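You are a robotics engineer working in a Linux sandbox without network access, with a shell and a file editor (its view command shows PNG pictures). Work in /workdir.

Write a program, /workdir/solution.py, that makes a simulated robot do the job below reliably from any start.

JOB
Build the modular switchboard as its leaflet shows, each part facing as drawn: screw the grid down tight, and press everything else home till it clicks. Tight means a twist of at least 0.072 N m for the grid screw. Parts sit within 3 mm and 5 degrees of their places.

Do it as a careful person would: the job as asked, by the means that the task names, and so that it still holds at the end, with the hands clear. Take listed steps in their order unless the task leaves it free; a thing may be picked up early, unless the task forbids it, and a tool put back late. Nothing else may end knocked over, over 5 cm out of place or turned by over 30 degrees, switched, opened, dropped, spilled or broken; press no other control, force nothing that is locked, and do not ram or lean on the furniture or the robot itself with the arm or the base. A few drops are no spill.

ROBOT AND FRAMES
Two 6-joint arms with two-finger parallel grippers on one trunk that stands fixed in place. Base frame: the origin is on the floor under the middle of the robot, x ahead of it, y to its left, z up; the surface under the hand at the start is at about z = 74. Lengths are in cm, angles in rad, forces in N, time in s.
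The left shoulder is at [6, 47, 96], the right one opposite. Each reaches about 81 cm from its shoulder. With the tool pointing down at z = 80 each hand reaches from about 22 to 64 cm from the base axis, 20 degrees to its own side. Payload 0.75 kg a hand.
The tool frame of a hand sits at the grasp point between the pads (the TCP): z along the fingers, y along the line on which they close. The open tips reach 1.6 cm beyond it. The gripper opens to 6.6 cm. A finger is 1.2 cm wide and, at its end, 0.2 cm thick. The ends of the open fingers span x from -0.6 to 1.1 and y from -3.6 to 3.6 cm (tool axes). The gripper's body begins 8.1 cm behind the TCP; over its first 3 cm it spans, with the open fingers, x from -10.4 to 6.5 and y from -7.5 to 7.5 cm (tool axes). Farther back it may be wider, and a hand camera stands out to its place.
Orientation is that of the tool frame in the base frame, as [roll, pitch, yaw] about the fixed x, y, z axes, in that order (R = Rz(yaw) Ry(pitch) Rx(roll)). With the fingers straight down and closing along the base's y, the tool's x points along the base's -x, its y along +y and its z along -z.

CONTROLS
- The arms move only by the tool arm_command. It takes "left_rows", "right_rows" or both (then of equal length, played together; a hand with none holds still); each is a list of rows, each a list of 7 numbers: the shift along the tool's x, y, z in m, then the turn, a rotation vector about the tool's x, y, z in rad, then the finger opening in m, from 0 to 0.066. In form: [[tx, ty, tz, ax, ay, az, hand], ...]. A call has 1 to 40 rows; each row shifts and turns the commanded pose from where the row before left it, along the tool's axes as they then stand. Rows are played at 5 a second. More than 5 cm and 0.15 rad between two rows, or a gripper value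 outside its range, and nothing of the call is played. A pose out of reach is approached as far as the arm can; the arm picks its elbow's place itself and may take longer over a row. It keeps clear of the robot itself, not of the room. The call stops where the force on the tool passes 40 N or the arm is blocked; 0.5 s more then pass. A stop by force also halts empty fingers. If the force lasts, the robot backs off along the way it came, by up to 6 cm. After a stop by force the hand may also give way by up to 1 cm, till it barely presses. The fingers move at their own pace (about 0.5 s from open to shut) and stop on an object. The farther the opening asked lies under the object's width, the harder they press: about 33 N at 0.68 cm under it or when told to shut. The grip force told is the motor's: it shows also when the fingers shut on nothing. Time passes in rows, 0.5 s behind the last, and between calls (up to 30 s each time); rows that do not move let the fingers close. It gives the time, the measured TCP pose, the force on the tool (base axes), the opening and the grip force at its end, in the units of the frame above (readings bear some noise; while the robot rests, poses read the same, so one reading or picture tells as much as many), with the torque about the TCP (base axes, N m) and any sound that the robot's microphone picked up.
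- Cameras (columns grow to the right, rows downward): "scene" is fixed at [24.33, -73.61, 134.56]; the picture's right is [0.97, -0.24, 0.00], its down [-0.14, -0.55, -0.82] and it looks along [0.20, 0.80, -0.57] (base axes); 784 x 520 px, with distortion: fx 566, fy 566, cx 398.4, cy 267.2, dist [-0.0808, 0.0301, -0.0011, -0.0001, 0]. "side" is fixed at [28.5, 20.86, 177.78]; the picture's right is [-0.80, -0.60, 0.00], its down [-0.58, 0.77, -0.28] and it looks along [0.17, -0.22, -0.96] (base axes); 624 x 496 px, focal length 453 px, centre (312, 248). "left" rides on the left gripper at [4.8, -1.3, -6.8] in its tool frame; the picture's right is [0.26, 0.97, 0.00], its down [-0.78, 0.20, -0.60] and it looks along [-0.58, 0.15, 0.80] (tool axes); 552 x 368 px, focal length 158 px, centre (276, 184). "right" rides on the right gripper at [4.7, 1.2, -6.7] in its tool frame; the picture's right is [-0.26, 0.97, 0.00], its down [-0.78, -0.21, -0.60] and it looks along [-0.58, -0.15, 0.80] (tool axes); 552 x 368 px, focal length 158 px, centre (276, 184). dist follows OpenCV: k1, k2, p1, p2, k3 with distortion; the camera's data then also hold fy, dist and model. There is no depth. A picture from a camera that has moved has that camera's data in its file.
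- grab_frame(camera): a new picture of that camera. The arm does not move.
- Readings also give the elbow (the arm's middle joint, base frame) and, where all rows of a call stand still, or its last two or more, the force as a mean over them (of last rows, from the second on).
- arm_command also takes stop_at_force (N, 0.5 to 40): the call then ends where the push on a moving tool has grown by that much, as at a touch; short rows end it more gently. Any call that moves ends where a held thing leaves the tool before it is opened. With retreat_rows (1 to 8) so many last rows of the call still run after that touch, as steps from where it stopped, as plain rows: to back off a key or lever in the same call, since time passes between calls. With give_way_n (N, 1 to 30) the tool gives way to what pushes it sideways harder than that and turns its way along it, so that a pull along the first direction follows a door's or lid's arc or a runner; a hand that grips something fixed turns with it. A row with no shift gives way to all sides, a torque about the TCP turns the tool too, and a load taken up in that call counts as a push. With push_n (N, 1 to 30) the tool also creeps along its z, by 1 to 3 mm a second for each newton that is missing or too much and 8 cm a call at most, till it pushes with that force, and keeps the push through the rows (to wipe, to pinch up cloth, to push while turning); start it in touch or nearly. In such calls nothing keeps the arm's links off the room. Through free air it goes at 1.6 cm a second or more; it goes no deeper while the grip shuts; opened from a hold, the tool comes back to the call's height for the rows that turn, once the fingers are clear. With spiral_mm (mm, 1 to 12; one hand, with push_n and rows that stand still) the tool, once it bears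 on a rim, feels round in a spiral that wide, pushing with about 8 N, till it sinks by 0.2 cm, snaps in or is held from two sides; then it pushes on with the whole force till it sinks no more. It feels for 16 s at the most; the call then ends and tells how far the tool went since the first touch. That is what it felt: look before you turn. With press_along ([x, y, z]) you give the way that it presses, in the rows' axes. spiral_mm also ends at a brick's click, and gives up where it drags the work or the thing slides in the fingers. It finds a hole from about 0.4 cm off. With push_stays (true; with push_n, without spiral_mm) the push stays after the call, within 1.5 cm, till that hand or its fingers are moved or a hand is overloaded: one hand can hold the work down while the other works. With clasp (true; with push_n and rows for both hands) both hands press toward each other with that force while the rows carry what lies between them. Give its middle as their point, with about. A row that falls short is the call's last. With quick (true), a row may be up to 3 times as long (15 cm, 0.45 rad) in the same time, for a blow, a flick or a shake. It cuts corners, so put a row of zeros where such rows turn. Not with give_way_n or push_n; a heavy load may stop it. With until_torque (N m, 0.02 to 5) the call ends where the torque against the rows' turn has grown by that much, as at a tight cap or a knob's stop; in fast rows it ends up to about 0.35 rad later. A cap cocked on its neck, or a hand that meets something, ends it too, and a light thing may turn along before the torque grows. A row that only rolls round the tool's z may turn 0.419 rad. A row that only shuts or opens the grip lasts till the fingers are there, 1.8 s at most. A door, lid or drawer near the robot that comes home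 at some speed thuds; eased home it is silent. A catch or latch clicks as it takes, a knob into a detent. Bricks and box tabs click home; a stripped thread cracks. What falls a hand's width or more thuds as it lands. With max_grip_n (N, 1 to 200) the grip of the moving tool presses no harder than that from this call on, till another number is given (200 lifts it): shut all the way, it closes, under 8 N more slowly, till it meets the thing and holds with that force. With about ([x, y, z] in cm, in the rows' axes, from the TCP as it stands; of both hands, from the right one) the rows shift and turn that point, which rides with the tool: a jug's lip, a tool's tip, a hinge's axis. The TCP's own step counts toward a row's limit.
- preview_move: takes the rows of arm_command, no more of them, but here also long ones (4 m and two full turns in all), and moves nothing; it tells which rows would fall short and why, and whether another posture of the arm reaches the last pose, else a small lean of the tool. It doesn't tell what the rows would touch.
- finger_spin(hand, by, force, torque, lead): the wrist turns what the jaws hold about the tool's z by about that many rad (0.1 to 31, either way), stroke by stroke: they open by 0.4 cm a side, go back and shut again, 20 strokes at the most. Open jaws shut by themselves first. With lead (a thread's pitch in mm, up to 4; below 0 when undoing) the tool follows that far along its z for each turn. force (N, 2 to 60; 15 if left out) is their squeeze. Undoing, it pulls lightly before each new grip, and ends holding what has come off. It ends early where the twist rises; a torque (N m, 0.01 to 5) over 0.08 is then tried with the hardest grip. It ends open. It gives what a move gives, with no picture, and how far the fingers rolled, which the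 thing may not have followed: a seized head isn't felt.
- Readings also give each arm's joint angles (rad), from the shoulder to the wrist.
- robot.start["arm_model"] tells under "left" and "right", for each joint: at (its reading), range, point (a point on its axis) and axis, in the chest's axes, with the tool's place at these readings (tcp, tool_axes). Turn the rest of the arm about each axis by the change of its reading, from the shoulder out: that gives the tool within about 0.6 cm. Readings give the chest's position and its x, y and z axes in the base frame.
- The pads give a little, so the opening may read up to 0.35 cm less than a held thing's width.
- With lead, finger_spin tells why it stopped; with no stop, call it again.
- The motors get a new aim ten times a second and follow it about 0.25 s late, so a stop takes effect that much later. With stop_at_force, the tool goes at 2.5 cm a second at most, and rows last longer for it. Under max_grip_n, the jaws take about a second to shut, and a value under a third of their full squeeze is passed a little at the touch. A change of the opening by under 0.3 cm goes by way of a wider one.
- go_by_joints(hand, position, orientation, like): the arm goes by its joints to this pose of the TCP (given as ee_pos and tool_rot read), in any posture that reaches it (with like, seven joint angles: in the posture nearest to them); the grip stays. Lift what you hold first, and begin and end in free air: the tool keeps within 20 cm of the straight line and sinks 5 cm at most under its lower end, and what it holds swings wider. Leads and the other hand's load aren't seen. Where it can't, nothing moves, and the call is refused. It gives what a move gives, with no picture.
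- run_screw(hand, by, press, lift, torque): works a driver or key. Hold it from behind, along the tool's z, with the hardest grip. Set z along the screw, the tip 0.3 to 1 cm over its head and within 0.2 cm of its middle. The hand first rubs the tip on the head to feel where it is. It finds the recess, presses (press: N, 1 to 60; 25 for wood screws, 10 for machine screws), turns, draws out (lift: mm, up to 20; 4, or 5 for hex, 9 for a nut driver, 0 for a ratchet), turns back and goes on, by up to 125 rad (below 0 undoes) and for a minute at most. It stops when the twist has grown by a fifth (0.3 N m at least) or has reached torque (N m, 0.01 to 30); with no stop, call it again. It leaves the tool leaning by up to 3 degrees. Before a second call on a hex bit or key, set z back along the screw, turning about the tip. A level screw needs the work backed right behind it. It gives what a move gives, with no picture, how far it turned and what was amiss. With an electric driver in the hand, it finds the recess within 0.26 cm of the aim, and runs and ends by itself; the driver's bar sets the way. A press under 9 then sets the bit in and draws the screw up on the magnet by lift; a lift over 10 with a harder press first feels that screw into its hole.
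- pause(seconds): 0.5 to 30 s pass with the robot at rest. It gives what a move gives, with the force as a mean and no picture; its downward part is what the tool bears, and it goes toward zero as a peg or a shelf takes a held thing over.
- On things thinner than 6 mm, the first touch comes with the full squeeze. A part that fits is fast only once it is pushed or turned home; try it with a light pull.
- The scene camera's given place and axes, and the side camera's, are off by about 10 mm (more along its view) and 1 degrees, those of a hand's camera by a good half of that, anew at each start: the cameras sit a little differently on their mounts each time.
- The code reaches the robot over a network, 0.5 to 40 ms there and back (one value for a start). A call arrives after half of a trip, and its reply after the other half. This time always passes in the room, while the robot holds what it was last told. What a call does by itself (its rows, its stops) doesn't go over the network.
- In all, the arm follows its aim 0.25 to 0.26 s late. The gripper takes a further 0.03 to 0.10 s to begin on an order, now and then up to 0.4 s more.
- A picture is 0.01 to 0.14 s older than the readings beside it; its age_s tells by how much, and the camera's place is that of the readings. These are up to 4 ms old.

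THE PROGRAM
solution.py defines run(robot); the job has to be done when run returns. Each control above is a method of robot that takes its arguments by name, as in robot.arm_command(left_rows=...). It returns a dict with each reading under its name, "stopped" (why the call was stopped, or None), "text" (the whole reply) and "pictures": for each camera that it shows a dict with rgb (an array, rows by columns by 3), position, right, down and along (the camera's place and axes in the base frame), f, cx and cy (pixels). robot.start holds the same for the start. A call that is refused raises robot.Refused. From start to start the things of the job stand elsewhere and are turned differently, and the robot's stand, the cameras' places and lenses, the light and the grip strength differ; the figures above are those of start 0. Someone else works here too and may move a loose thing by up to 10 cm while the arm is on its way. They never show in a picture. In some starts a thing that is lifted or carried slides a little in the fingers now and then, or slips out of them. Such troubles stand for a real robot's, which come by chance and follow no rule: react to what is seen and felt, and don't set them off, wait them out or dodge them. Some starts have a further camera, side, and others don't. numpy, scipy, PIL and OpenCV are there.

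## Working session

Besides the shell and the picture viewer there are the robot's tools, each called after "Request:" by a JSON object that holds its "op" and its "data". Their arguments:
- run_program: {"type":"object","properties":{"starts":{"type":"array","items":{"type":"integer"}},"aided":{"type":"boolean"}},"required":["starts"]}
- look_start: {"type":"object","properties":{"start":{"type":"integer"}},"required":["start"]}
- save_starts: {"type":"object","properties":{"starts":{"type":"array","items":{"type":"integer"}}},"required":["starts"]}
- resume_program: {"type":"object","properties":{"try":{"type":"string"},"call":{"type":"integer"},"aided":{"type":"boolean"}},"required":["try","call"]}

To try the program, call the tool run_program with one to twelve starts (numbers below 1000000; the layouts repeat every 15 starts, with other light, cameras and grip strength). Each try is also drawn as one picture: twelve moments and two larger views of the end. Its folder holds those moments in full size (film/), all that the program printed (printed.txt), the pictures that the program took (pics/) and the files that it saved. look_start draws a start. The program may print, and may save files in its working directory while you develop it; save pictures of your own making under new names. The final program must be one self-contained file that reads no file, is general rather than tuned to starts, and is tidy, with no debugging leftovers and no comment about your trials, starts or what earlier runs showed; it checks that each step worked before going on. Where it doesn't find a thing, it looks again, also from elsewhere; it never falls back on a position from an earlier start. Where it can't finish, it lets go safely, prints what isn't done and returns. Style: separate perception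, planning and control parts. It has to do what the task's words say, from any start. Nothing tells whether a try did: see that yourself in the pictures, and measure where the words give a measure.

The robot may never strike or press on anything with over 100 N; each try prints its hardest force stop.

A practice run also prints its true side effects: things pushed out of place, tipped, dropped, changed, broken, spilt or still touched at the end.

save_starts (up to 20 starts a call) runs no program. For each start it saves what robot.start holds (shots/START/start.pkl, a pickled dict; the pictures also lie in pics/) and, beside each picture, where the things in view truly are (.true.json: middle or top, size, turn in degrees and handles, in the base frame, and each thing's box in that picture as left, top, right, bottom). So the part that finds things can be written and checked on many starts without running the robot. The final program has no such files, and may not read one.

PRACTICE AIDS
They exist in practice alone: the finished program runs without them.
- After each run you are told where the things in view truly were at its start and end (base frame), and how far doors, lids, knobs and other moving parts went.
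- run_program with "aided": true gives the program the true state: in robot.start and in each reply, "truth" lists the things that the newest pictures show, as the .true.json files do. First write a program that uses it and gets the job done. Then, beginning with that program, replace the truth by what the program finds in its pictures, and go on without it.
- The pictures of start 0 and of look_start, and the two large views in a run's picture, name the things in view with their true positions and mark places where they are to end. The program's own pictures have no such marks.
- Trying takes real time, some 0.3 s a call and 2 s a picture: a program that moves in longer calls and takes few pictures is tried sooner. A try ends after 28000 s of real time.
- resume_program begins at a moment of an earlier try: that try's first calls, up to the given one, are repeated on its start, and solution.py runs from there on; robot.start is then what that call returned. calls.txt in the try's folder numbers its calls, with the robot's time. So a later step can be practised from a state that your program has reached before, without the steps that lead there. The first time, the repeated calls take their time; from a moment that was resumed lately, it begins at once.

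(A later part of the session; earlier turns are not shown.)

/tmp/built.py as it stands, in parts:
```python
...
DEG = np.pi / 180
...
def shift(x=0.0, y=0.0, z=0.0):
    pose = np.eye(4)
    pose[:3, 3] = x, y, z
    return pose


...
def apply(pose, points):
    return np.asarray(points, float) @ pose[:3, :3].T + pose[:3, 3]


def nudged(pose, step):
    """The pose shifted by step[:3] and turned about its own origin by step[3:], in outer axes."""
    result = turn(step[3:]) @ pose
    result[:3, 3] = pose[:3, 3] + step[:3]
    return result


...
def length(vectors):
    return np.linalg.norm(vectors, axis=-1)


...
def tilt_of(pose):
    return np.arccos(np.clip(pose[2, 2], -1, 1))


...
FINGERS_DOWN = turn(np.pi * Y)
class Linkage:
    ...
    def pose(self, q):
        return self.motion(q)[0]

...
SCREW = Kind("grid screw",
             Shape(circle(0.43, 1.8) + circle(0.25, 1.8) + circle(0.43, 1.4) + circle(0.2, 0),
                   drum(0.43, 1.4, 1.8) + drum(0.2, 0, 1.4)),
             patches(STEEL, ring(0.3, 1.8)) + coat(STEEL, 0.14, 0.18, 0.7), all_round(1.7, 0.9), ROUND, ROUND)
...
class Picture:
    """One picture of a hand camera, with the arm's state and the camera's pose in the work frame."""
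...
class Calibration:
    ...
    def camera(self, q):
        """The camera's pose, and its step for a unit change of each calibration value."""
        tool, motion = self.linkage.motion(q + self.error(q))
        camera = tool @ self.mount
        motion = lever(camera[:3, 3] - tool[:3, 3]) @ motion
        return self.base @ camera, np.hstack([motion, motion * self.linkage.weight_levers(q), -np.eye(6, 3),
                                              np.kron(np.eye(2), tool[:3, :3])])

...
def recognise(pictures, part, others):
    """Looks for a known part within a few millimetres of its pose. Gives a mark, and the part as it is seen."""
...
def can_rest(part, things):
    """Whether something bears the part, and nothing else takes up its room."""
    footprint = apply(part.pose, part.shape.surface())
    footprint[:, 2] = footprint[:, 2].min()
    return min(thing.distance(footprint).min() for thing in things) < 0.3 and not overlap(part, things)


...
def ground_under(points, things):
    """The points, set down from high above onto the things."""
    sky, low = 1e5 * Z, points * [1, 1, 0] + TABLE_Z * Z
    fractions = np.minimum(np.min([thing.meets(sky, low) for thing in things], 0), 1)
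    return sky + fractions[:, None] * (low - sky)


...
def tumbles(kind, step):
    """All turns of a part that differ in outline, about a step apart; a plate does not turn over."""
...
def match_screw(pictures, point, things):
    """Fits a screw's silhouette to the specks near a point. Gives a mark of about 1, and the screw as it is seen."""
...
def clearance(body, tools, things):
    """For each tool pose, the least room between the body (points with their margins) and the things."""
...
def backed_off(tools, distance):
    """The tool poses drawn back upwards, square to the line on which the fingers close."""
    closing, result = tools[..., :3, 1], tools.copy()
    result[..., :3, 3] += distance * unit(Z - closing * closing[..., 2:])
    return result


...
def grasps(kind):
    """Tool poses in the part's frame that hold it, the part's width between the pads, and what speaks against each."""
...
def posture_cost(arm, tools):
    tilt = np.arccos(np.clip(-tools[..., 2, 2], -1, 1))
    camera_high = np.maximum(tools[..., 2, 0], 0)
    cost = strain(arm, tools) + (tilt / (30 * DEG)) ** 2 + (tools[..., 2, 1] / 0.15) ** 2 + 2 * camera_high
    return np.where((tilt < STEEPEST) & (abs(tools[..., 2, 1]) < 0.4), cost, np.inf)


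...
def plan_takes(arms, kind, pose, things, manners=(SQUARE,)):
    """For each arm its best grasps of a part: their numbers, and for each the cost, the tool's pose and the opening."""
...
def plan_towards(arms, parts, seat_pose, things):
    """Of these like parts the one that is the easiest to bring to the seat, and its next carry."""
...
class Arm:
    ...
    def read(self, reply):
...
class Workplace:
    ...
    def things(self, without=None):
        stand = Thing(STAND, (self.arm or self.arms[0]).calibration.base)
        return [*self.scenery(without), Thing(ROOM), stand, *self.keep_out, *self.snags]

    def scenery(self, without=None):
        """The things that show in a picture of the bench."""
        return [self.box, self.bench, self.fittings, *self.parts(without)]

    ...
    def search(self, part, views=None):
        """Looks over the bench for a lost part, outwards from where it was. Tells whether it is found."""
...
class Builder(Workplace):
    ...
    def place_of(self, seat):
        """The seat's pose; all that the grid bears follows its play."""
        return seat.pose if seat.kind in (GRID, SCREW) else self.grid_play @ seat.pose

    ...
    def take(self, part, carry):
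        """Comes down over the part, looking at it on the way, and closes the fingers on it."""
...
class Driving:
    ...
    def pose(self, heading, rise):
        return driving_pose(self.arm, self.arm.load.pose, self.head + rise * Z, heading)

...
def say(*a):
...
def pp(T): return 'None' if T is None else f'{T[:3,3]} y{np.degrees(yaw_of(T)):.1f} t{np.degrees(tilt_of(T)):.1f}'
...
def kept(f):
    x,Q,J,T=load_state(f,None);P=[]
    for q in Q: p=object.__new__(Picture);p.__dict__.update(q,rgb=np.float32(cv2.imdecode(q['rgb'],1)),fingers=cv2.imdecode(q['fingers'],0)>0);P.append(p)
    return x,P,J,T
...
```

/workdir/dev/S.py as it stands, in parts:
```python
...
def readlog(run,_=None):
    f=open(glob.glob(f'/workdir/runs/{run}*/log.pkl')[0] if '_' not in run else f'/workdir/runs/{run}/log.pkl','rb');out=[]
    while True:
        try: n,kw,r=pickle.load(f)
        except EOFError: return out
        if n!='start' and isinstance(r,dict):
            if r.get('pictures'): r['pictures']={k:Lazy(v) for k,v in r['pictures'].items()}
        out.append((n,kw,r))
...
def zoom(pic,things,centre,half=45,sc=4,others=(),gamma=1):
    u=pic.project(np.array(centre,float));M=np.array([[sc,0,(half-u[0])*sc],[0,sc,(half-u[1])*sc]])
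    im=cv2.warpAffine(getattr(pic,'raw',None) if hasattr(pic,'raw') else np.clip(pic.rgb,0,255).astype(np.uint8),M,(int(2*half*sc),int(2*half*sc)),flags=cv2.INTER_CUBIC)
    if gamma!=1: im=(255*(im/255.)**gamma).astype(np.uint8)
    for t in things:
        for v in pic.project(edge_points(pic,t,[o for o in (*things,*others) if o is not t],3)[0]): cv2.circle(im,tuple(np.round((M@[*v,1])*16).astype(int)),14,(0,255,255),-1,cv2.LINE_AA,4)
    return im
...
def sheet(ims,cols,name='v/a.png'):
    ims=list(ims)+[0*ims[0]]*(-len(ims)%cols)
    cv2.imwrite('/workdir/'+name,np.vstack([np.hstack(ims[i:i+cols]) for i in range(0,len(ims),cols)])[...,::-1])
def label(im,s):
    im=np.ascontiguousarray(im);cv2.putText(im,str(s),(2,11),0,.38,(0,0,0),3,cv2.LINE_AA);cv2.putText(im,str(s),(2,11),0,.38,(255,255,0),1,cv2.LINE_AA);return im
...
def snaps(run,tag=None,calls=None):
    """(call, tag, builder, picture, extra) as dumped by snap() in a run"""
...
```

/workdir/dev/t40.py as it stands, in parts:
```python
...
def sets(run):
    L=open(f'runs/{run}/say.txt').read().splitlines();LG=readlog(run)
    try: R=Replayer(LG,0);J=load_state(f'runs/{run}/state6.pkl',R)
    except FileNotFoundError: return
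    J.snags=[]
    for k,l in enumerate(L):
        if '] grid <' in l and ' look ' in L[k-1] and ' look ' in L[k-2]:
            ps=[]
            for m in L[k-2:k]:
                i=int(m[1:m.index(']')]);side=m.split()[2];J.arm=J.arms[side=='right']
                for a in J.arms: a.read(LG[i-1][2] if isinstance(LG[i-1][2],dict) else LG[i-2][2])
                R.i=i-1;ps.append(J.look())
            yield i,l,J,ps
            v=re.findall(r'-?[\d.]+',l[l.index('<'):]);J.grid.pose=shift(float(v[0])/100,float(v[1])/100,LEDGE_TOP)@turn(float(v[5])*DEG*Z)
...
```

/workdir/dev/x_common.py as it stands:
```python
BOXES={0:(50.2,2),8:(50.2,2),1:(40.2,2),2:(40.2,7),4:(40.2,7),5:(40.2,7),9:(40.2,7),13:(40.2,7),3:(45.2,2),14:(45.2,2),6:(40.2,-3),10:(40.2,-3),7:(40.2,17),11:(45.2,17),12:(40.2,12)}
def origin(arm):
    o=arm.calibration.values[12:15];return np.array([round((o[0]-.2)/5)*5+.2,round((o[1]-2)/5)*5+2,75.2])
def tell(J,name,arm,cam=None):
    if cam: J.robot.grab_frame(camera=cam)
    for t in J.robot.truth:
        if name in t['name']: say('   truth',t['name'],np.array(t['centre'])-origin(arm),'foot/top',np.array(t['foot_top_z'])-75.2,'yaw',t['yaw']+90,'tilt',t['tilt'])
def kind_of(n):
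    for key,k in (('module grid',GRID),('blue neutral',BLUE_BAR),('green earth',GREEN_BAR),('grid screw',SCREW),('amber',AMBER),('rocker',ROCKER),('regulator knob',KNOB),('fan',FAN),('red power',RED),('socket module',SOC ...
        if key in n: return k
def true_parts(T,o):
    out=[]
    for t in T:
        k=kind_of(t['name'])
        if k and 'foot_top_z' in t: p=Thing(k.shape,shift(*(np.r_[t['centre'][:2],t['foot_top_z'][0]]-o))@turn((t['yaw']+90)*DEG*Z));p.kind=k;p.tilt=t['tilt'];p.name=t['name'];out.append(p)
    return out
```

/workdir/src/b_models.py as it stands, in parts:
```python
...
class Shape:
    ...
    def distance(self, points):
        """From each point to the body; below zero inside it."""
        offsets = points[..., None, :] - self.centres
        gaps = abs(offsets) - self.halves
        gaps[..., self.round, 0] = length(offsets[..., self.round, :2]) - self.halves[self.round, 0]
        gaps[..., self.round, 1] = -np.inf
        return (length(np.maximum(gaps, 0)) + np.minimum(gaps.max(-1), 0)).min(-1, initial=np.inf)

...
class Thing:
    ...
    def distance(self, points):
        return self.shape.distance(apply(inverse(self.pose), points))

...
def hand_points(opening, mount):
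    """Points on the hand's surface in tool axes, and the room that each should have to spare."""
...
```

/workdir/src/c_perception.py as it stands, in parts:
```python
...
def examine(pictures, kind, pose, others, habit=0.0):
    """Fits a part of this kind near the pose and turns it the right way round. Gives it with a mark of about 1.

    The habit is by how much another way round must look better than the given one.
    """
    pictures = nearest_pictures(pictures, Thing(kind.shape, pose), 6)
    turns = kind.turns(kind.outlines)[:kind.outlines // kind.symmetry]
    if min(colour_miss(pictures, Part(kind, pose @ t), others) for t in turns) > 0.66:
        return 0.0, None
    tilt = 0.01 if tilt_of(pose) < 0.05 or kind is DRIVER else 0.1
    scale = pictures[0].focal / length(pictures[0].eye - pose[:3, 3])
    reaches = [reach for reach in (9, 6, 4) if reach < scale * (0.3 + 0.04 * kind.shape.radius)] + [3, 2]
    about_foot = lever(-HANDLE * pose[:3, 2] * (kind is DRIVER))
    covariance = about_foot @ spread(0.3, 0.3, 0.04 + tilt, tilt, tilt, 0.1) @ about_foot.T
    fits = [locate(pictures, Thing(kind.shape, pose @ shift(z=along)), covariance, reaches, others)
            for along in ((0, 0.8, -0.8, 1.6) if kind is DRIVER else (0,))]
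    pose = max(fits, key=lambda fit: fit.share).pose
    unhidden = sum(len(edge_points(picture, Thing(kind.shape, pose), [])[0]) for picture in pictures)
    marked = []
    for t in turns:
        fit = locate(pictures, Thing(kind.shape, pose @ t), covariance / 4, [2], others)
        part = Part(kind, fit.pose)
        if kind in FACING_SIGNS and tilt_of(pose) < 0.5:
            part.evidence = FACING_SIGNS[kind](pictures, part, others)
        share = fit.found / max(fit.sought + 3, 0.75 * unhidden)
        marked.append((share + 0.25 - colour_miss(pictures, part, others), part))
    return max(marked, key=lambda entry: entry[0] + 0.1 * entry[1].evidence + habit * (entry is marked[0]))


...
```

View /workdir/v/a.png

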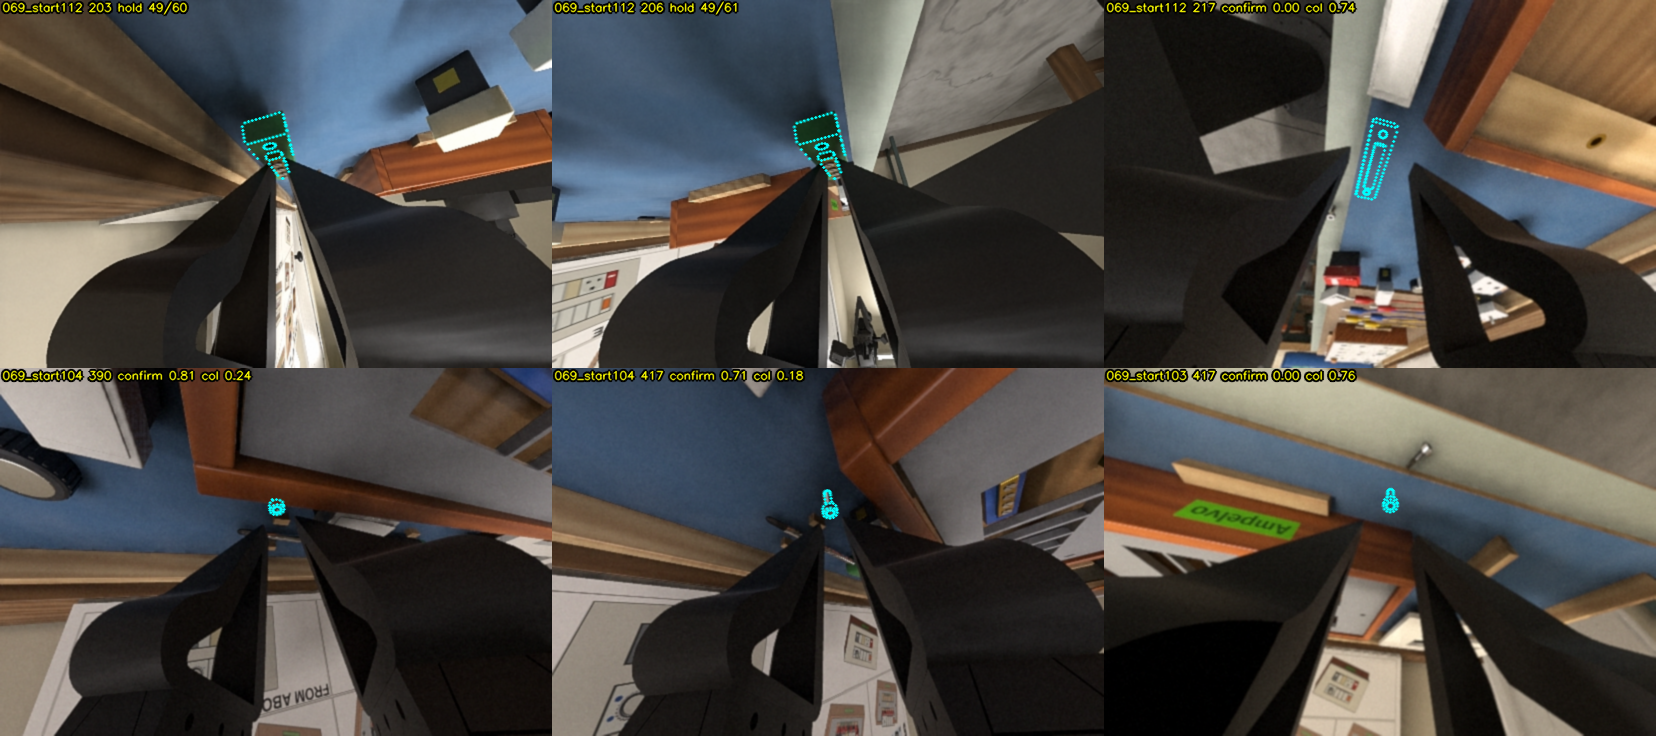

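```bash
cd /workdir && grep -n "^BOX_X\|^MAT_X\|^TABLE\|^BOX = " -A1 src/b_models.py | cut -c1-150; grep identify runs/069_start103/say.txt | head -5; grep identify runs/069_start104/say.txt | sed -n 2,8p; grep -h "gauge" runs/06[6-9]*/say.txt | awk '{print $3}' | sort -n | tail -8 | xargs; cat > /tmp/a.py <<'E'
from dev.S import *
np.set_printoptions(precision=2,suppress=True,linewidth=200)
L=readlog('069_start104');ims=[]
for i,t,J,p,x in snaps('069_start104','confirm',(390,417)):
    a=J.arm;a.read(L[i+2][2]);part=x[0] if isinstance(x,tuple) else x
    off={390:[.37,-.01,.71],417:[.51,-.11,.61]}[i]
    for tool in (a.tool,shift(*-np.array(off))@a.tool):
        pts,m=hand_points(1.8,a.calibration.mount);w=apply(tool,pts)
        R=sorted(((th.distance(w)-m).min(),k,(th.distance(w)-m).argmin()) for k,th in enumerate(J.things(part)))[:2]
        print(i,[(round(r,2),k,pts[j],w[j]) for r,k,j in R])
last=None
for i in range(420,470):
    n,kw,r=L[i]
    if n!='grab_frame':
        for a in J.arms: a.read(r)
    else:
        a=[a for a in J.arms if a.side==kw['camera']][0];p=Picture(r['pictures'][a.side],a.q,a.width,a.calibration.mount,a.calibration.camera(a.q)[0]);p.raw=r['pictures'][a.side]['rgb']
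        ims.append(label(zoom(p,[part],part.middle,70,2.5),f'{i} {np.round(p.eye)}'))
sheet(ims[:8],4)
E
python3 - < /tmp/a.py
```

```text
124:MAT_X, MAT_Y = (-12.0, 20.18), (-40.56, 39.55)
125:TABLE_Z, TABLE_FRONT = -1.2, -15.18
126:BOX_X, BOX_Y, BOX_TOP = 8.0, 11.25, 5.0
127-INNER_X, INNER_Y, FLOOR = 7.13, 10.38, 0.66
--
131:BOX = Shape(
132-    rectangle(BOX_X, BOX_Y, BOX_TOP) + rectangle(INNER_X, INNER_Y, BOX_TOP) + rectangle(INNER_X, LEDGE_Y, FLOOR)
[436] identify grid screw [-12.15 8.33 0.1 ] y-170.0 t80.6 None
[448] identify grid screw [-5.4 4.22 2.26] y180.0 t120.0 None
[466] identify grid screw [14.04 -1.41 0. ] y0.0 t0.0 None
[478] identify grid screw [16.25 -5.65 0. ] y0.0 t0.0 None
[497] identify grid screw [17.25 -6.8 1.5 ] y160.0 t160.0 None
[438] identify grid screw [17.16 -7.34 1.54] y170.0 t140.0 None
[447] identify grid screw [12.85 -8.02 0.55] y160.0 t90.0 None
[464] identify grid screw [13.15 7.23 2. ] y150.0 t160.0 None
[493] identify grid screw [-1.03 -1.45 14.42] y99.0 t159.5 None
[505] identify grid screw [1.16 -5.03 1.26] y10.0 t60.0 None
[532] identify grid screw [12.29 -7.65 -0. ] y-0.0 t0.0 None
[544] identify grid screw [5.44 -6.2 0.96] y-50.0 t20.0 None
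0.12 0.22 0.27 0.34 0.59 0.62 0.63 0.72
390 [(np.float64(0.29), 0, array([ 1.55,  2.67, -2.  ]), array([ 8.33, -6.49,  4.77])), (np.float64(0.55), 11, array([-0.69,  1.75,  0.1 ]), array([11.32, -5.87,  3.8 ]))]
390 [(np.float64(-0.11), 0, array([ 1.72,  3.4 , -2.8 ]), array([ 7.18, -6.08,  4.72])), (np.float64(0.1), 18, array([ 1.72,  3.4 , -2.8 ]), array([ 7.18, -6.08,  4.72]))]
417 [(np.float64(-0.13), 22, array([ 0.82, -0.9 ,  1.63]), array([12.45, -8.32,  1.68])), (np.float64(0.01), 23, array([-0.14,  1.08,  1.63]), array([11.19, -6.57,  2.08]))]
417 [(np.float64(-0.3), 0, array([ 1.55,  2.67, -2.  ]), array([ 7.75, -8.29,  4.04])), (np.float64(0.04), 22, array([ 0.31, -1.27,  1.2 ]), array([12.4 , -8.16,  1.67]))]
```

View /workdir/v/a.png

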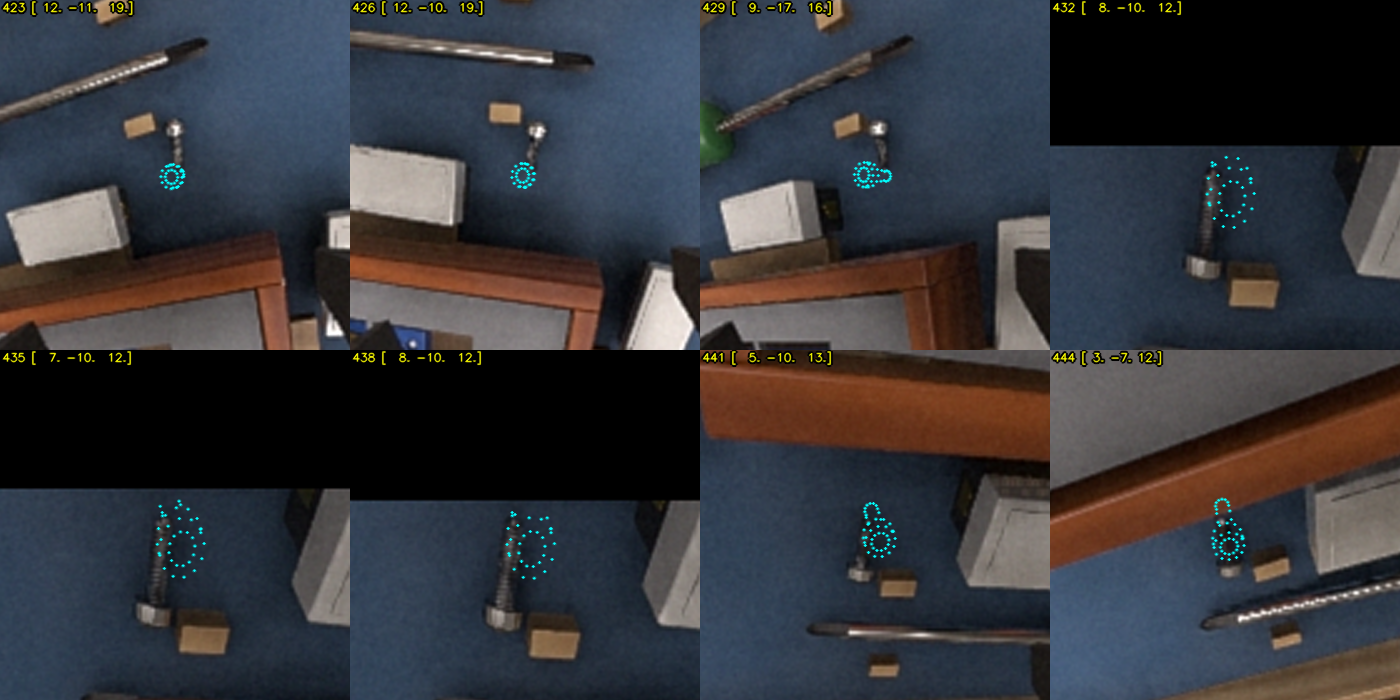

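```bash
cd /workdir && grep -n "^def kept" -A8 dev/S.py | cut -c1-200; ls runs/069_start10[34]/id*.pkl | wc -l; cat > /tmp/a.py <<'E'
from dev.S import *
import dev.S as S
np.set_printoptions(precision=2,suppress=True,linewidth=200)
for i,t,J,p,x in snaps('069_start104','confirm',(385,)):
    part=x[0] if isinstance(x,tuple) else x
    seat=[s for s in J.seats if s.kind is SCREW][1];rel=shift(z=seat.release)@J.place_of(seat)
    mov=[o for o in J.loose if o is not part and o.exposed]
    print([(o.kind.name,o.pose[:2,3]) for o in mov if length(o.pose[:2,3]-part.pose[:2,3])<11])
    for name,th in (('all',J.things(part)),('nomov',[t for t in J.things(part) if t not in mov])):
        for arm,us,c,tk,op in plan_takes(J.arms,SCREW,part.pose,th):
            for k in range(3): print(name,arm.side,round(c[k],1),pp(tk[k]@FINGERS_DOWN),posture_cost(arm,tk[k]).round(1),clearance(hand_points(op[k],arm.calibration.mount),tk[k][None],[J.box]),grasps(SCREW)[2][us[k]])
        _,c=plan_towards(J.arms,[part],rel,th+[part]);print(name,c.cost,c.final,c.arm.side,pp(part.pose@c.take@FINGERS_DOWN),c.then and c.then.cost)
E
python3 - < /tmp/a.py
```

```text
92
[('white rocker switch', array([  6.41, -13.89])), ('white rocker switch', array([10.53, -3.11]))]
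all right 8.0 [11.21 -7.71  2.88] y30.0 t24.0 1.2 [-0.1] 0.0
all right 10.8 [11.33 -7.66  2.89] y60.0 t18.0 6.3 [-0.07] 0.0
all right 11.2 [11.32 -7.65  2.89] y30.0 t18.0 3.9 [-0.03] 0.0
all 31.11740553432961 False right [11.21 -7.71  2.88] y30.0 t24.0 3.1548360647449667
nomov right 5.3 [11.19 -7.64  2.88] y-0.0 t24.0 4.2 [0.25] 0.0
nomov right 5.6 [11.21 -7.71  2.88] y30.0 t24.0 1.2 [-0.1] 0.0
nomov right 7.5 [11.32 -7.65  2.89] y30.0 t18.0 3.9 [-0.03] 0.0
nomov 28.713236250590636 False right [11.21 -7.71  2.88] y30.0 t24.0 3.1548360647449667
```

```bash
cd /workdir && grep -n "def kept" -A8 dev/*.py | cut -c1-200 | head -12; cat > /tmp/a.py <<'E'
from dev.S import *
import re
from multiprocessing import Pool
np.set_printoptions(precision=2,suppress=True,linewidth=200)
def one(run):
    out=[];at={};c=None
    for l in open(f'runs/{run}/say.txt'):
        m=re.match(r'\[(\d+)\] (confirm|at) ',l)
        if m and m[2]=='confirm': c=int(m[1])
        if m and m[2]=='at': at[c]=int(m[1]),np.array([float(v) for v in re.search('<(.*)>',l)[1].replace('|',' ').split()])*[.01,.01,.01,DEG,DEG,DEG]
    for i,t,J,p,x in snaps(run,'confirm',at):
        part=x[0] if isinstance(x,tuple) else x
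        a=J.arm;w=a.width;a.read(a.robot.LG[at[i][0]][2]);goal=nudged(a.tool,-at[i][1]);body=hand_points(a.opening,a.calibration.mount)
        r=min(clearance(body,backed_off(goal[None],h),[J.box])[0] for h in (0,1,2.5,4.5));rd=min(clearance(body,backed_off(goal[None],h),[J.box])[0] for h in np.arange(0,2,.2))
        if r<.45 or length(at[i][1][:3])>.4: out.append((round(r,2),round(rd,2),run,i,part.kind.name,part.pose[:2,3],at[i][1][:3],round(tilt_of(goal@FINGERS_DOWN)/DEG)))
    return out
runs=[r.split('/')[1] for r in sorted(glob.glob('runs/06[7-9]*/snaps.pkl'))]
with Pool(2) as P: D=sum(P.map(one,runs,1),[])
for d in sorted(D,key=lambda d:d[0]): print(*d)
E
time python3 - < /tmp/a.py
```

```text
dev/harness.py:64:def kept(f):
dev/harness.py-65-    x,Q,J,T=load_state(f,None);P=[]
dev/harness.py-66-    for q in Q: p=object.__new__(Picture);p.__dict__.update(q,rgb=np.float32(cv2.imdecode(q['rgb'],1)),fingers=cv2.imdecode(q['fingers'],0)>0);P.append(p)
dev/harness.py-67-    return x,P,J,T
dev/harness.py-68-Linkage.posture=1
dev/harness.py-69-def load_state(f,robot):
dev/harness.py-70-    u=_pk.Unpickler(open(f,'rb'));u.persistent_load=lambda k:robot if k=='robot' else eval(k);return u.load()
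dev/harness.py-71-def checkpoint(J):
dev/harness.py-72-    i=J.progress
-0.4 -0.4 067_start89 1399 white rocker switch [10.66 -3.11] [0.51 0.21 0.53] 31
-0.39 -0.39 068_start99 695 grid screw [ -2.99 -19.39] [ 0.72 -0.25  1.76] 35
-0.19 -0.19 069_start113 1140 white rocker switch [ -7.64 -16.82] [-0.1  -0.05  0.01] 43
-0.1 -0.1 069_start104 390 grid screw [11.39 -7.62] [ 0.37 -0.01  0.71] 24
-0.09 -0.09 067_start75 1843 white rocker switch [-2.97 26.26] [ 0.01 -0.03  0.01] 46
-0.06 -0.06 067_start83 1778 white rocker switch [ -7.57 -17.12] [-0.08 -0.1  -0.05] 43
-0.06 -0.06 069_start104 417 grid screw [11.31 -7.58] [ 0.51 -0.11  0.61] 24
-0.05 -0.05 067_start89 440 grid screw [11.31 -7.63] [ 0.14 -0.28  0.07] 18
-0.04 -0.22 069_start105 896 screwdriver [15.76 -9.7 ] [-0.02 -0.08  0.11] 34
-0.03 -0.03 067_start83 1463 amber indicator [ -8.93 -15.34] [-0.01 -0.03  0.15] 36
-0.02 -0.02 069_start111 175 blue neutral bar [ 13.4  -14.13] [ 0.12 -0.04  0.08] 18
-0.01 -0.01 069_start108 143 blue neutral bar [-11.66  -1.51] [-0.05 -0.04 -0.  ] 6
0.0 0.0 068_start92 186 blue neutral bar [-10.45 -15.34] [-0.02 -0.07  0.12] 6
-0.0 -0.0 068_start93 143 blue neutral bar [-11.7   -1.54] [-0.11  0.18 -0.25] 6
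-0.0 -0.0 069_start113 1088 amber indicator [ -9.19 -15.44] [-0.04  0.04  0.04] 36
0.03 0.03 067_start81 165 blue neutral bar [ 13.43 -14.16] [ 0.04 -0.08  0.12] 18
0.04 -0.14 067_start83 818 screwdriver [15.38 -9.65] [-0.03 -0.21  0.28] 32
0.05 0.05 068_start96 176 blue neutral bar [ 13.55 -14.12] [ 0.03 -0.08  0.11] 19
0.06 0.06 067_start78 145 blue neutral bar [-11.71  -1.52] [ 0.04  0.03 -0.03] 6
0.06 0.06 067_start85 1699 grey bell push [-11.91  -9.58] [-0.02  0.06  0.05] 1
0.07 0.07 068_start100 1184 grey bell push [-11.96  -9.68] [-0.11  0.05  0.02] 1
0.09 -0.09 069_start113 767 screwdriver [15.73 -9.74] [ 0.09 -0.06  0.23] 34
0.1 0.1 067_start77 188 blue neutral bar [-10.53 -15.44] [-0.08  0.04  0.05] 7
0.1 0.1 067_start89 1430 white rocker switch [10.46 -3.11] [ 0.08 -0.02 -0.03] 26
0.14 0.14 067_start83 482 grid screw [ 15.35 -14.84] [ 0.02 -0.09  0.06] 48
0.16 0.16 069_start102 262 blue neutral bar [ -5.96 -15.37] [ 0.07  0.05 -0.09] 12
0.17 0.17 069_start113 442 grid screw [ 15.34 -14.82] [ 0.08 -0.11  0.  ] 48
0.18 0.18 067_start87 260 blue neutral bar [ -5.91 -15.37] [0.05 0.03 0.05] 12
0.21 0.21 069_start112 144 blue neutral bar [ 12.04 -20.5 ] [0.08 0.07 0.01] 37
0.24 0.09 068_start98 799 screwdriver [15.51 -9.73] [-0.4  -0.32  0.81] 34
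0.25 0.25 067_start82 144 blue neutral bar [ 11.98 -20.5 ] [0.04 0.05 0.  ] 36
0.25 0.25 068_start97 143 blue neutral bar [ 12.05 -20.51] [-0.   -0.05 -0.02] 37
0.32 0.32 068_start92 1362 grey bell push [-11.69  10.05] [-0.07  0.03 -0.08] 6
0.33 0.33 067_start77 1566 grey bell push [-11.68   9.99] [-0.06  0.04 -0.06] 6
0.41 0.41 069_start107 1401 grey bell push [-11.71  10.1 ] [-0.01 -0.01  0.02] 6
0.44 0.44 069_start111 267 grid screw [ 10.64 -10.85] [-0.04  0.    0.05] 12
0.45 0.26 068_start90 834 screwdriver [15.27 -9.63] [0.02 0.04 0.16] 35
0.91 0.85 067_start89 739 screwdriver [15.58 -9.8 ] [ 0.08 -0.14  0.37] 31
1.33 1.33 068_start95 1012 white rocker switch [-10.47 -10.91] [ 0.27 -0.33  0.56] 6
4.3 4.3 067_start88 195 blue neutral bar [ 12.04 -20.85] [0.29 0.18 0.33] 18
4.3 4.3 068_start97 1404 grey bell push [ 10.03 -36.13] [-0.13 -0.12 -0.4 ] 24
real	0m8.854s
user	0m11.286s
sys	0m3.070s
```

```bash
cd /workdir && cat > /tmp/a.py <<'E'
from dev.S import *
from multiprocessing import Pool
np.set_printoptions(precision=2,suppress=True,linewidth=200)
def one(f):
    lead,P,J,T=kept(f)
    if lead.kind.name!='grid screw': return
    th=J.scenery();mark,s=recognise(P,lead,th);lk,ly=match_screw(P,lead.middle,th)
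    m2,s2=recognise(P,ly,th) if ly else (0,None)
    return f[5:],lead.middle,round(mark,2),round(lk,2),round(m2,2),ly and ly.middle,ly and round(tilt_of(ly.pose)/DEG),ly and can_rest(ly,th),s and can_rest(s,th),len(P)
F=sorted(glob.glob('runs/069_start10[34]/id*.pkl'))
with Pool(2) as P: D=[d for d in P.map(one,F,1) if d]
for d in sorted(D,key=lambda d:-d[3]-max(d[2],d[4])):
    true=min(length(d[1][:2]-[-12.9,9.6]) if '103' in d[0][:13] else 9,length(d[1][:2]-[12.3,-7.9]) if '104' in d[0][:13] else 9)<1.5
    if true or d[3]+max(d[2],d[4])>1.0: print('TRUE' if true else '    ',*d)
print(len(D))
E
time python3 - < /tmp/a.py
```

```text
TRUE 069_start103/id571.pkl [-12.69   8.63  -0.3 ] 0.46 0.71 0.68 [-12.29   9.33  -0.5 ] 80 False True 3
     069_start104/id770.pkl [10.1  20.8   2.72] 0.62 0.76 0.33 [10.3  21.    2.52] 50 False False 3
TRUE 069_start104/id936.pkl [12.56 -6.66  0.9 ] 0.1 0.65 0.7 [12.36 -7.36  1.5 ] 90 True True 3
TRUE 069_start104/id411.pkl [11.33 -7.58  0.9 ] 0.75 0.58 0.65 [11.13 -7.78  0.9 ] 0 True True 3
     069_start103/id466.pkl [14.04 -1.41  0.9 ] 0.06 0.7 0.6 [14.84 -1.61  1.46] 81 True True 3
     069_start104/id556.pkl [  9.4  -25.3    3.67] 0.71 0.59 0.33 [  9.   -24.6    3.17] 130 False False 3
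     069_start103/id1197.pkl [-14.53 -30.    -0.3 ] 0.34 0.55 0.73 [-15.33 -29.4   -1.1 ] 110 True True 3
TRUE 069_start103/id1268.pkl [-12.4    9.7   -0.84] 0.55 0.73 0.51 [-12.3    9.3   -0.24] 70 True True 3
     069_start104/id1185.pkl [15.9  -8.34  0.9 ] 0.0 0.68 0.6 [15.1  -8.94  0.7 ] 100 False None 3
TRUE 069_start103/id636.pkl [-12.52   9.38  -0.31] 0.46 0.74 0.52 [-12.32   9.48  -0.21] 80 True True 3
     069_start103/id1109.pkl [-14.9   40.5   -1.05] 0.32 0.65 0.6 [-14.9   40.3   -0.25] 120 True False 3
TRUE 069_start103/id436.pkl [-12.3    9.2    0.25] 0.51 0.73 0.49 [-12.3    8.9    0.25] 81 True True 3
TRUE 069_start104/id447.pkl [13.16 -7.17  0.55] 0.62 0.56 0.68 [12.76 -7.27  1.1 ] 81 True True 3
     069_start104/id464.pkl [13.3   7.5   1.15] 0.59 0.65 0.41 [13.6   8.3   0.85] 110 False False 3
     069_start103/id977.pkl [-15.8  -13.77  -0.3 ] 0.33 0.58 0.64 [-15.4  -14.57   0.5 ] 100 False False 3
     069_start104/id1158.pkl [-11.4  -40.     0.55] 0.47 0.73 0.41 [-10.9  -40.7   -0.25] 80 False True 3
     069_start103/id844.pkl [-14.9   40.4   -0.95] 0.48 0.71 0.26 [-15.4   40.5   -1.75] 40 False False 3
     069_start103/id698.pkl [13.5   7.8   0.85] 0.34 0.68 0.5 [13.5   8.3   1.05] 140 False False 3
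     069_start103/id584.pkl [-15.8  -13.78  -0.29] 0.31 0.61 0.56 [-15.4  -14.58   0.51] 100 False True 3
     069_start103/id1230.pkl [  8.   -19.3    3.82] 0.56 0.6 0.25 [  8.6  -19.4    3.12] 150 False False 3
TRUE 069_start103/id1087.pkl [-13.19  11.03  -0.3 ] 0.5 0.65 0.51 [-12.39  10.23  -0.1 ] 80 True True 3
     069_start104/id598.pkl [ 6.4  21.    2.75] 0.41 0.74 0.29 [ 6.3  21.2   2.55] 60 False False 3
     069_start103/id732.pkl [17.1  21.7   1.15] 0.1 0.72 0.42 [16.9  20.9   1.95] 20 False True 3
     069_start103/id552.pkl [ 9.9  20.7   2.93] 0.29 0.77 0.36 [10.   20.9   2.13] 10 False True 3
     069_start103/id925.pkl [13.5   7.8   0.85] 0.45 0.67 0.28 [13.5   8.4   0.65] 60 False False 3
     069_start103/id986.pkl [-2.3  -6.2   4.73] 0.51 0.59 0.3 [-1.6  -6.4   4.43] 60 False False 3
     069_start104/id1235.pkl [13.4   7.7   1.15] 0.42 0.66 0.19 [13.8   7.8   0.75] 130 False False 3
     069_start103/id1206.pkl [ -1.53 -16.4    3.16] 0.41 0.65 0.43 [ -1.53 -16.4    2.76] 40 False False 3
     069_start103/id1249.pkl [  7.   -19.3    0.75] 0.27 0.77 0.31 [  7.   -19.7    1.15] 80 False False 3
     069_start103/id856.pkl [17.   33.3   1.15] 0.26 0.8 0.19 [17.1  33.3   1.85] 30 False True 3
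     069_start103/id901.pkl [17.4  -6.5   0.95] 0.47 0.59 0.33 [16.6  -6.4   1.45] 140 True False 3
     069_start104/id630.pkl [ 9.8  21.4   1.15] 0.0 0.76 0.3 [10.3  20.6   1.95] 10 False None 3
     069_start104/id895.pkl [13.7  33.3   1.15] 0.18 0.68 0.38 [13.4  33.4   1.95] 20 False True 3
TRUE 069_start104/id970.pkl [11.87 -8.04  0.9 ] 0.19 0.54 0.51 [12.67 -7.44  0.6 ] 80 True True 3
TRUE 069_start104/id532.pkl [12.29 -7.65  0.9 ] 0.25 0.55 0.49 [13.09 -7.05  0.1 ] 40 False True 3
     069_start104/id730.pkl [-15.59  -4.5   -0.3 ] 0.45 0.52 0.49 [-15.39  -5.3   -0.84] 81 True True 3
89
real	0m32.637s
user	1m3.752s
sys	0m0.176s
```

```bash
cd /workdir && cat > /tmp/a.py <<'E'
from dev.ed import sub
sub('c','''    marked = []
    for rotation in tumbles(SCREW, 0.17):
        pose, marks = rotation @ shift(*-SCREW.shape.middle), 0
''','''    marked, heights = [], (point + offsets - ground_under(point + offsets, things))[:, 2]
    for rotation in tumbles(SCREW, 0.17):
        pose = rotation @ shift(*-SCREW.shape.middle)
        hovering = abs(heights + apply(pose, np.concatenate(drums))[:, 2].min())
        marks = -0.2 * np.clip(hovering - 0.15, 0, 0.7)
''')
E
python3 - < /tmp/a.py; for f in runs/06[7-9]*/say.txt; do awk -v f=$f '/PLAN grid screw/{p=$0} /gauge/{n=split(p,a," "); if(p!="") print $3, a[n-4],a[n-3],a[n-1],a[n], (p~/right/?"R":"L"), substr(f,6,12); p=""}' $f; done | sort -k5,5 -k1,1n | awk '{t=substr($5,2)+0; if (t>25 || $1>0.2) print}'; cat > /tmp/a.py <<'E'
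from dev.S import *
from multiprocessing import Pool
np.set_printoptions(precision=2,suppress=True,linewidth=200)
def one(f):
    lead,P,J,T=kept(f)
    if lead.kind.name!='grid screw': return
    th=J.scenery();mark,s=recognise(P,lead,th);lk,ly=match_screw(P,lead.middle,th)
    if ly: lk,ly=match_screw(P,ly.middle,th)
    m2,s2=recognise(P,ly,th) if ly else (0,None)
    return f[5:],lead.middle,round(mark,2),round(lk,2),round(m2,2),ly and ly.middle,ly and ly.pose[:3,2],ly and can_rest(ly,th)
F=[f'runs/069_start103/id{i}.pkl' for i in (436,571,636,1087,1268,466,1197)]+[f'runs/069_start104/id{i}.pkl' for i in (447,532,936,970)]+glob.glob('runs/068_start99/id*.pkl')+glob.glob('runs/067_start88/id*.pkl')
with Pool(2) as P: D=[d for d in P.map(one,F,1) if d]
for d in D: print(*d)
E
time python3 - < /tmp/a.py
```

```text
-0.06 8.77 6.5 y60.0 t30.0 R 069_start106
-0.02 8.77 6.5 y60.0 t30.0 R 068_start91/
-0.21 [0.19 9.34 y-120.0 t36.0 L 069_start102
-0.18 [-0. 8.61 y90.0 t36.0 L 068_start101
-0.1 [-0.39 9. y-0.0 t36.0 L 067_start75/
-0.06 [-0.19 9.34 y-60.0 t36.0 L 069_start105
0.05 [-0.39 9. y-0.0 t36.0 L 067_start86/
0.06 [-0.34 8.81 y30.0 t36.0 L 067_start87/
-0.23 [-0.25 8.56 y60.0 t42.0 R 069_start108
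-0.0 [-0.25 8.56 y60.0 t42.0 R 067_start78/
-0.0 [-0.25 8.56 y60.0 t42.0 R 067_start79/
-0.0 [-0.25 8.56 y60.0 t42.0 R 068_start94/
-0.0 [-0.25 8.56 y60.0 t42.0 R 069_start109
0.01 [-0.25 8.56 y60.0 t42.0 R 068_start95/
0.02 [-0.25 8.56 y60.0 t42.0 R 068_start98/
0.03 [-0.25 8.56 y60.0 t42.0 R 067_start77/
0.05 [-0.25 8.56 y60.0 t42.0 R 069_start110
0.1 [-0.25 8.56 y60.0 t42.0 R 068_start93/
0.11 [-0.25 8.56 y60.0 t42.0 R 068_start92/
0.27 [-0.25 8.56 y60.0 t42.0 R 069_start107
0.59 [-0.25 8.56 y60.0 t42.0 R 068_start90/
0.62 [-0.25 8.56 y60.0 t42.0 R 069_start103
0.63 [-0.25 8.56 y60.0 t42.0 R 067_start88/
-0.03 [-0.31 8.47 y60.0 t48.0 R 067_start83/
-0.03 [-0.31 8.47 y60.0 t48.0 R 069_start113
-0.17 [-0.99 9. y-0.0 t54.0 L 068_start99/
069_start103/id436.pkl [-12.3    9.2    0.25] 0.51 0.7 0.54 [-12.2    9.    -0.65] [-0.17  0.97  0.17] False
069_start103/id571.pkl [-12.69   8.63  -0.3 ] 0.46 0.69 0.61 [-12.29   9.43  -0.5 ] [-0.16  0.93  0.34] False
069_start103/id636.pkl [-12.52   9.38  -0.31] 0.46 0.72 0.45 [-12.32   9.18  -0.61] [-0.34  0.93 -0.17] False
069_start103/id1087.pkl [-13.19  11.03  -0.3 ] 0.5 0.66 0.56 [-12.29   9.43  -0.4 ] [-0.3   0.81  0.5 ] False
069_start103/id1268.pkl [-12.4    9.7   -0.84] 0.55 0.72 0.51 [-12.3    9.3   -0.54] [-0.16  0.93  0.34] True
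069_start103/id466.pkl [14.04 -1.41  0.9 ] 0.06 0.69 0.21 [15.64 -2.31  0.6 ] [ 0.    0.98 -0.17] False
069_start103/id1197.pkl [-14.53 -30.    -0.3 ] 0.34 0.59 0.71 [-15.53 -29.3   -0.6 ] [-0.32  0.88 -0.34] True
069_start104/id447.pkl [13.16 -7.17  0.55] 0.62 0.56 0.66 [12.96 -7.17  0.55] [0.34 0.94 0.  ] False
069_start104/id532.pkl [12.29 -7.65  0.9 ] 0.25 0.55 0.79 [13.19 -7.15  0.4 ] [0.34 0.93 0.17] False
069_start104/id936.pkl [12.56 -6.66  0.9 ] 0.1 0.65 0.66 [12.86 -7.16  0.7 ] [0.   0.87 0.5 ] True
069_start104/id970.pkl [11.87 -8.04  0.9 ] 0.19 0.55 0.79 [13.17 -7.14  0.2 ] [0.34 0.93 0.17] False
068_start99/id449.pkl [ 17.77 -36.78   0.36] 0.52 0.88 0.52 [ 17.77 -36.78   0.36] [ 0.85 -0.49  0.16] True
068_start99/id716.pkl [  4.12 -25.45   0.9 ] 0.09 0.76 0.0 [  2.52 -24.45   0.66] [ 0.3  -0.81  0.5 ] False
068_start99/id725.pkl [ -2.93 -18.4    0.3 ] 0.77 0.95 0.73 [ -2.93 -18.3    0.36] [0.   0.99 0.16] True
067_start88/id550.pkl [-10.8    9.     0.36] 0.8 0.76 0.79 [-10.7    9.1    0.36] [-0.97 -0.17  0.16] True
067_start88/id592.pkl [-14.72  29.12  -0.3 ] 0.24 0.49 0.44 [-15.92  30.42  -0.4 ] [-0.17  0.47  0.87] True
067_start88/id601.pkl [-4.4  25.4   0.36] 0.75 0.92 0.69 [-4.3  25.4   0.36] [-0.97  0.17  0.16] True
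real	0m20.848s
user	0m39.061s
sys	0m0.123s
```

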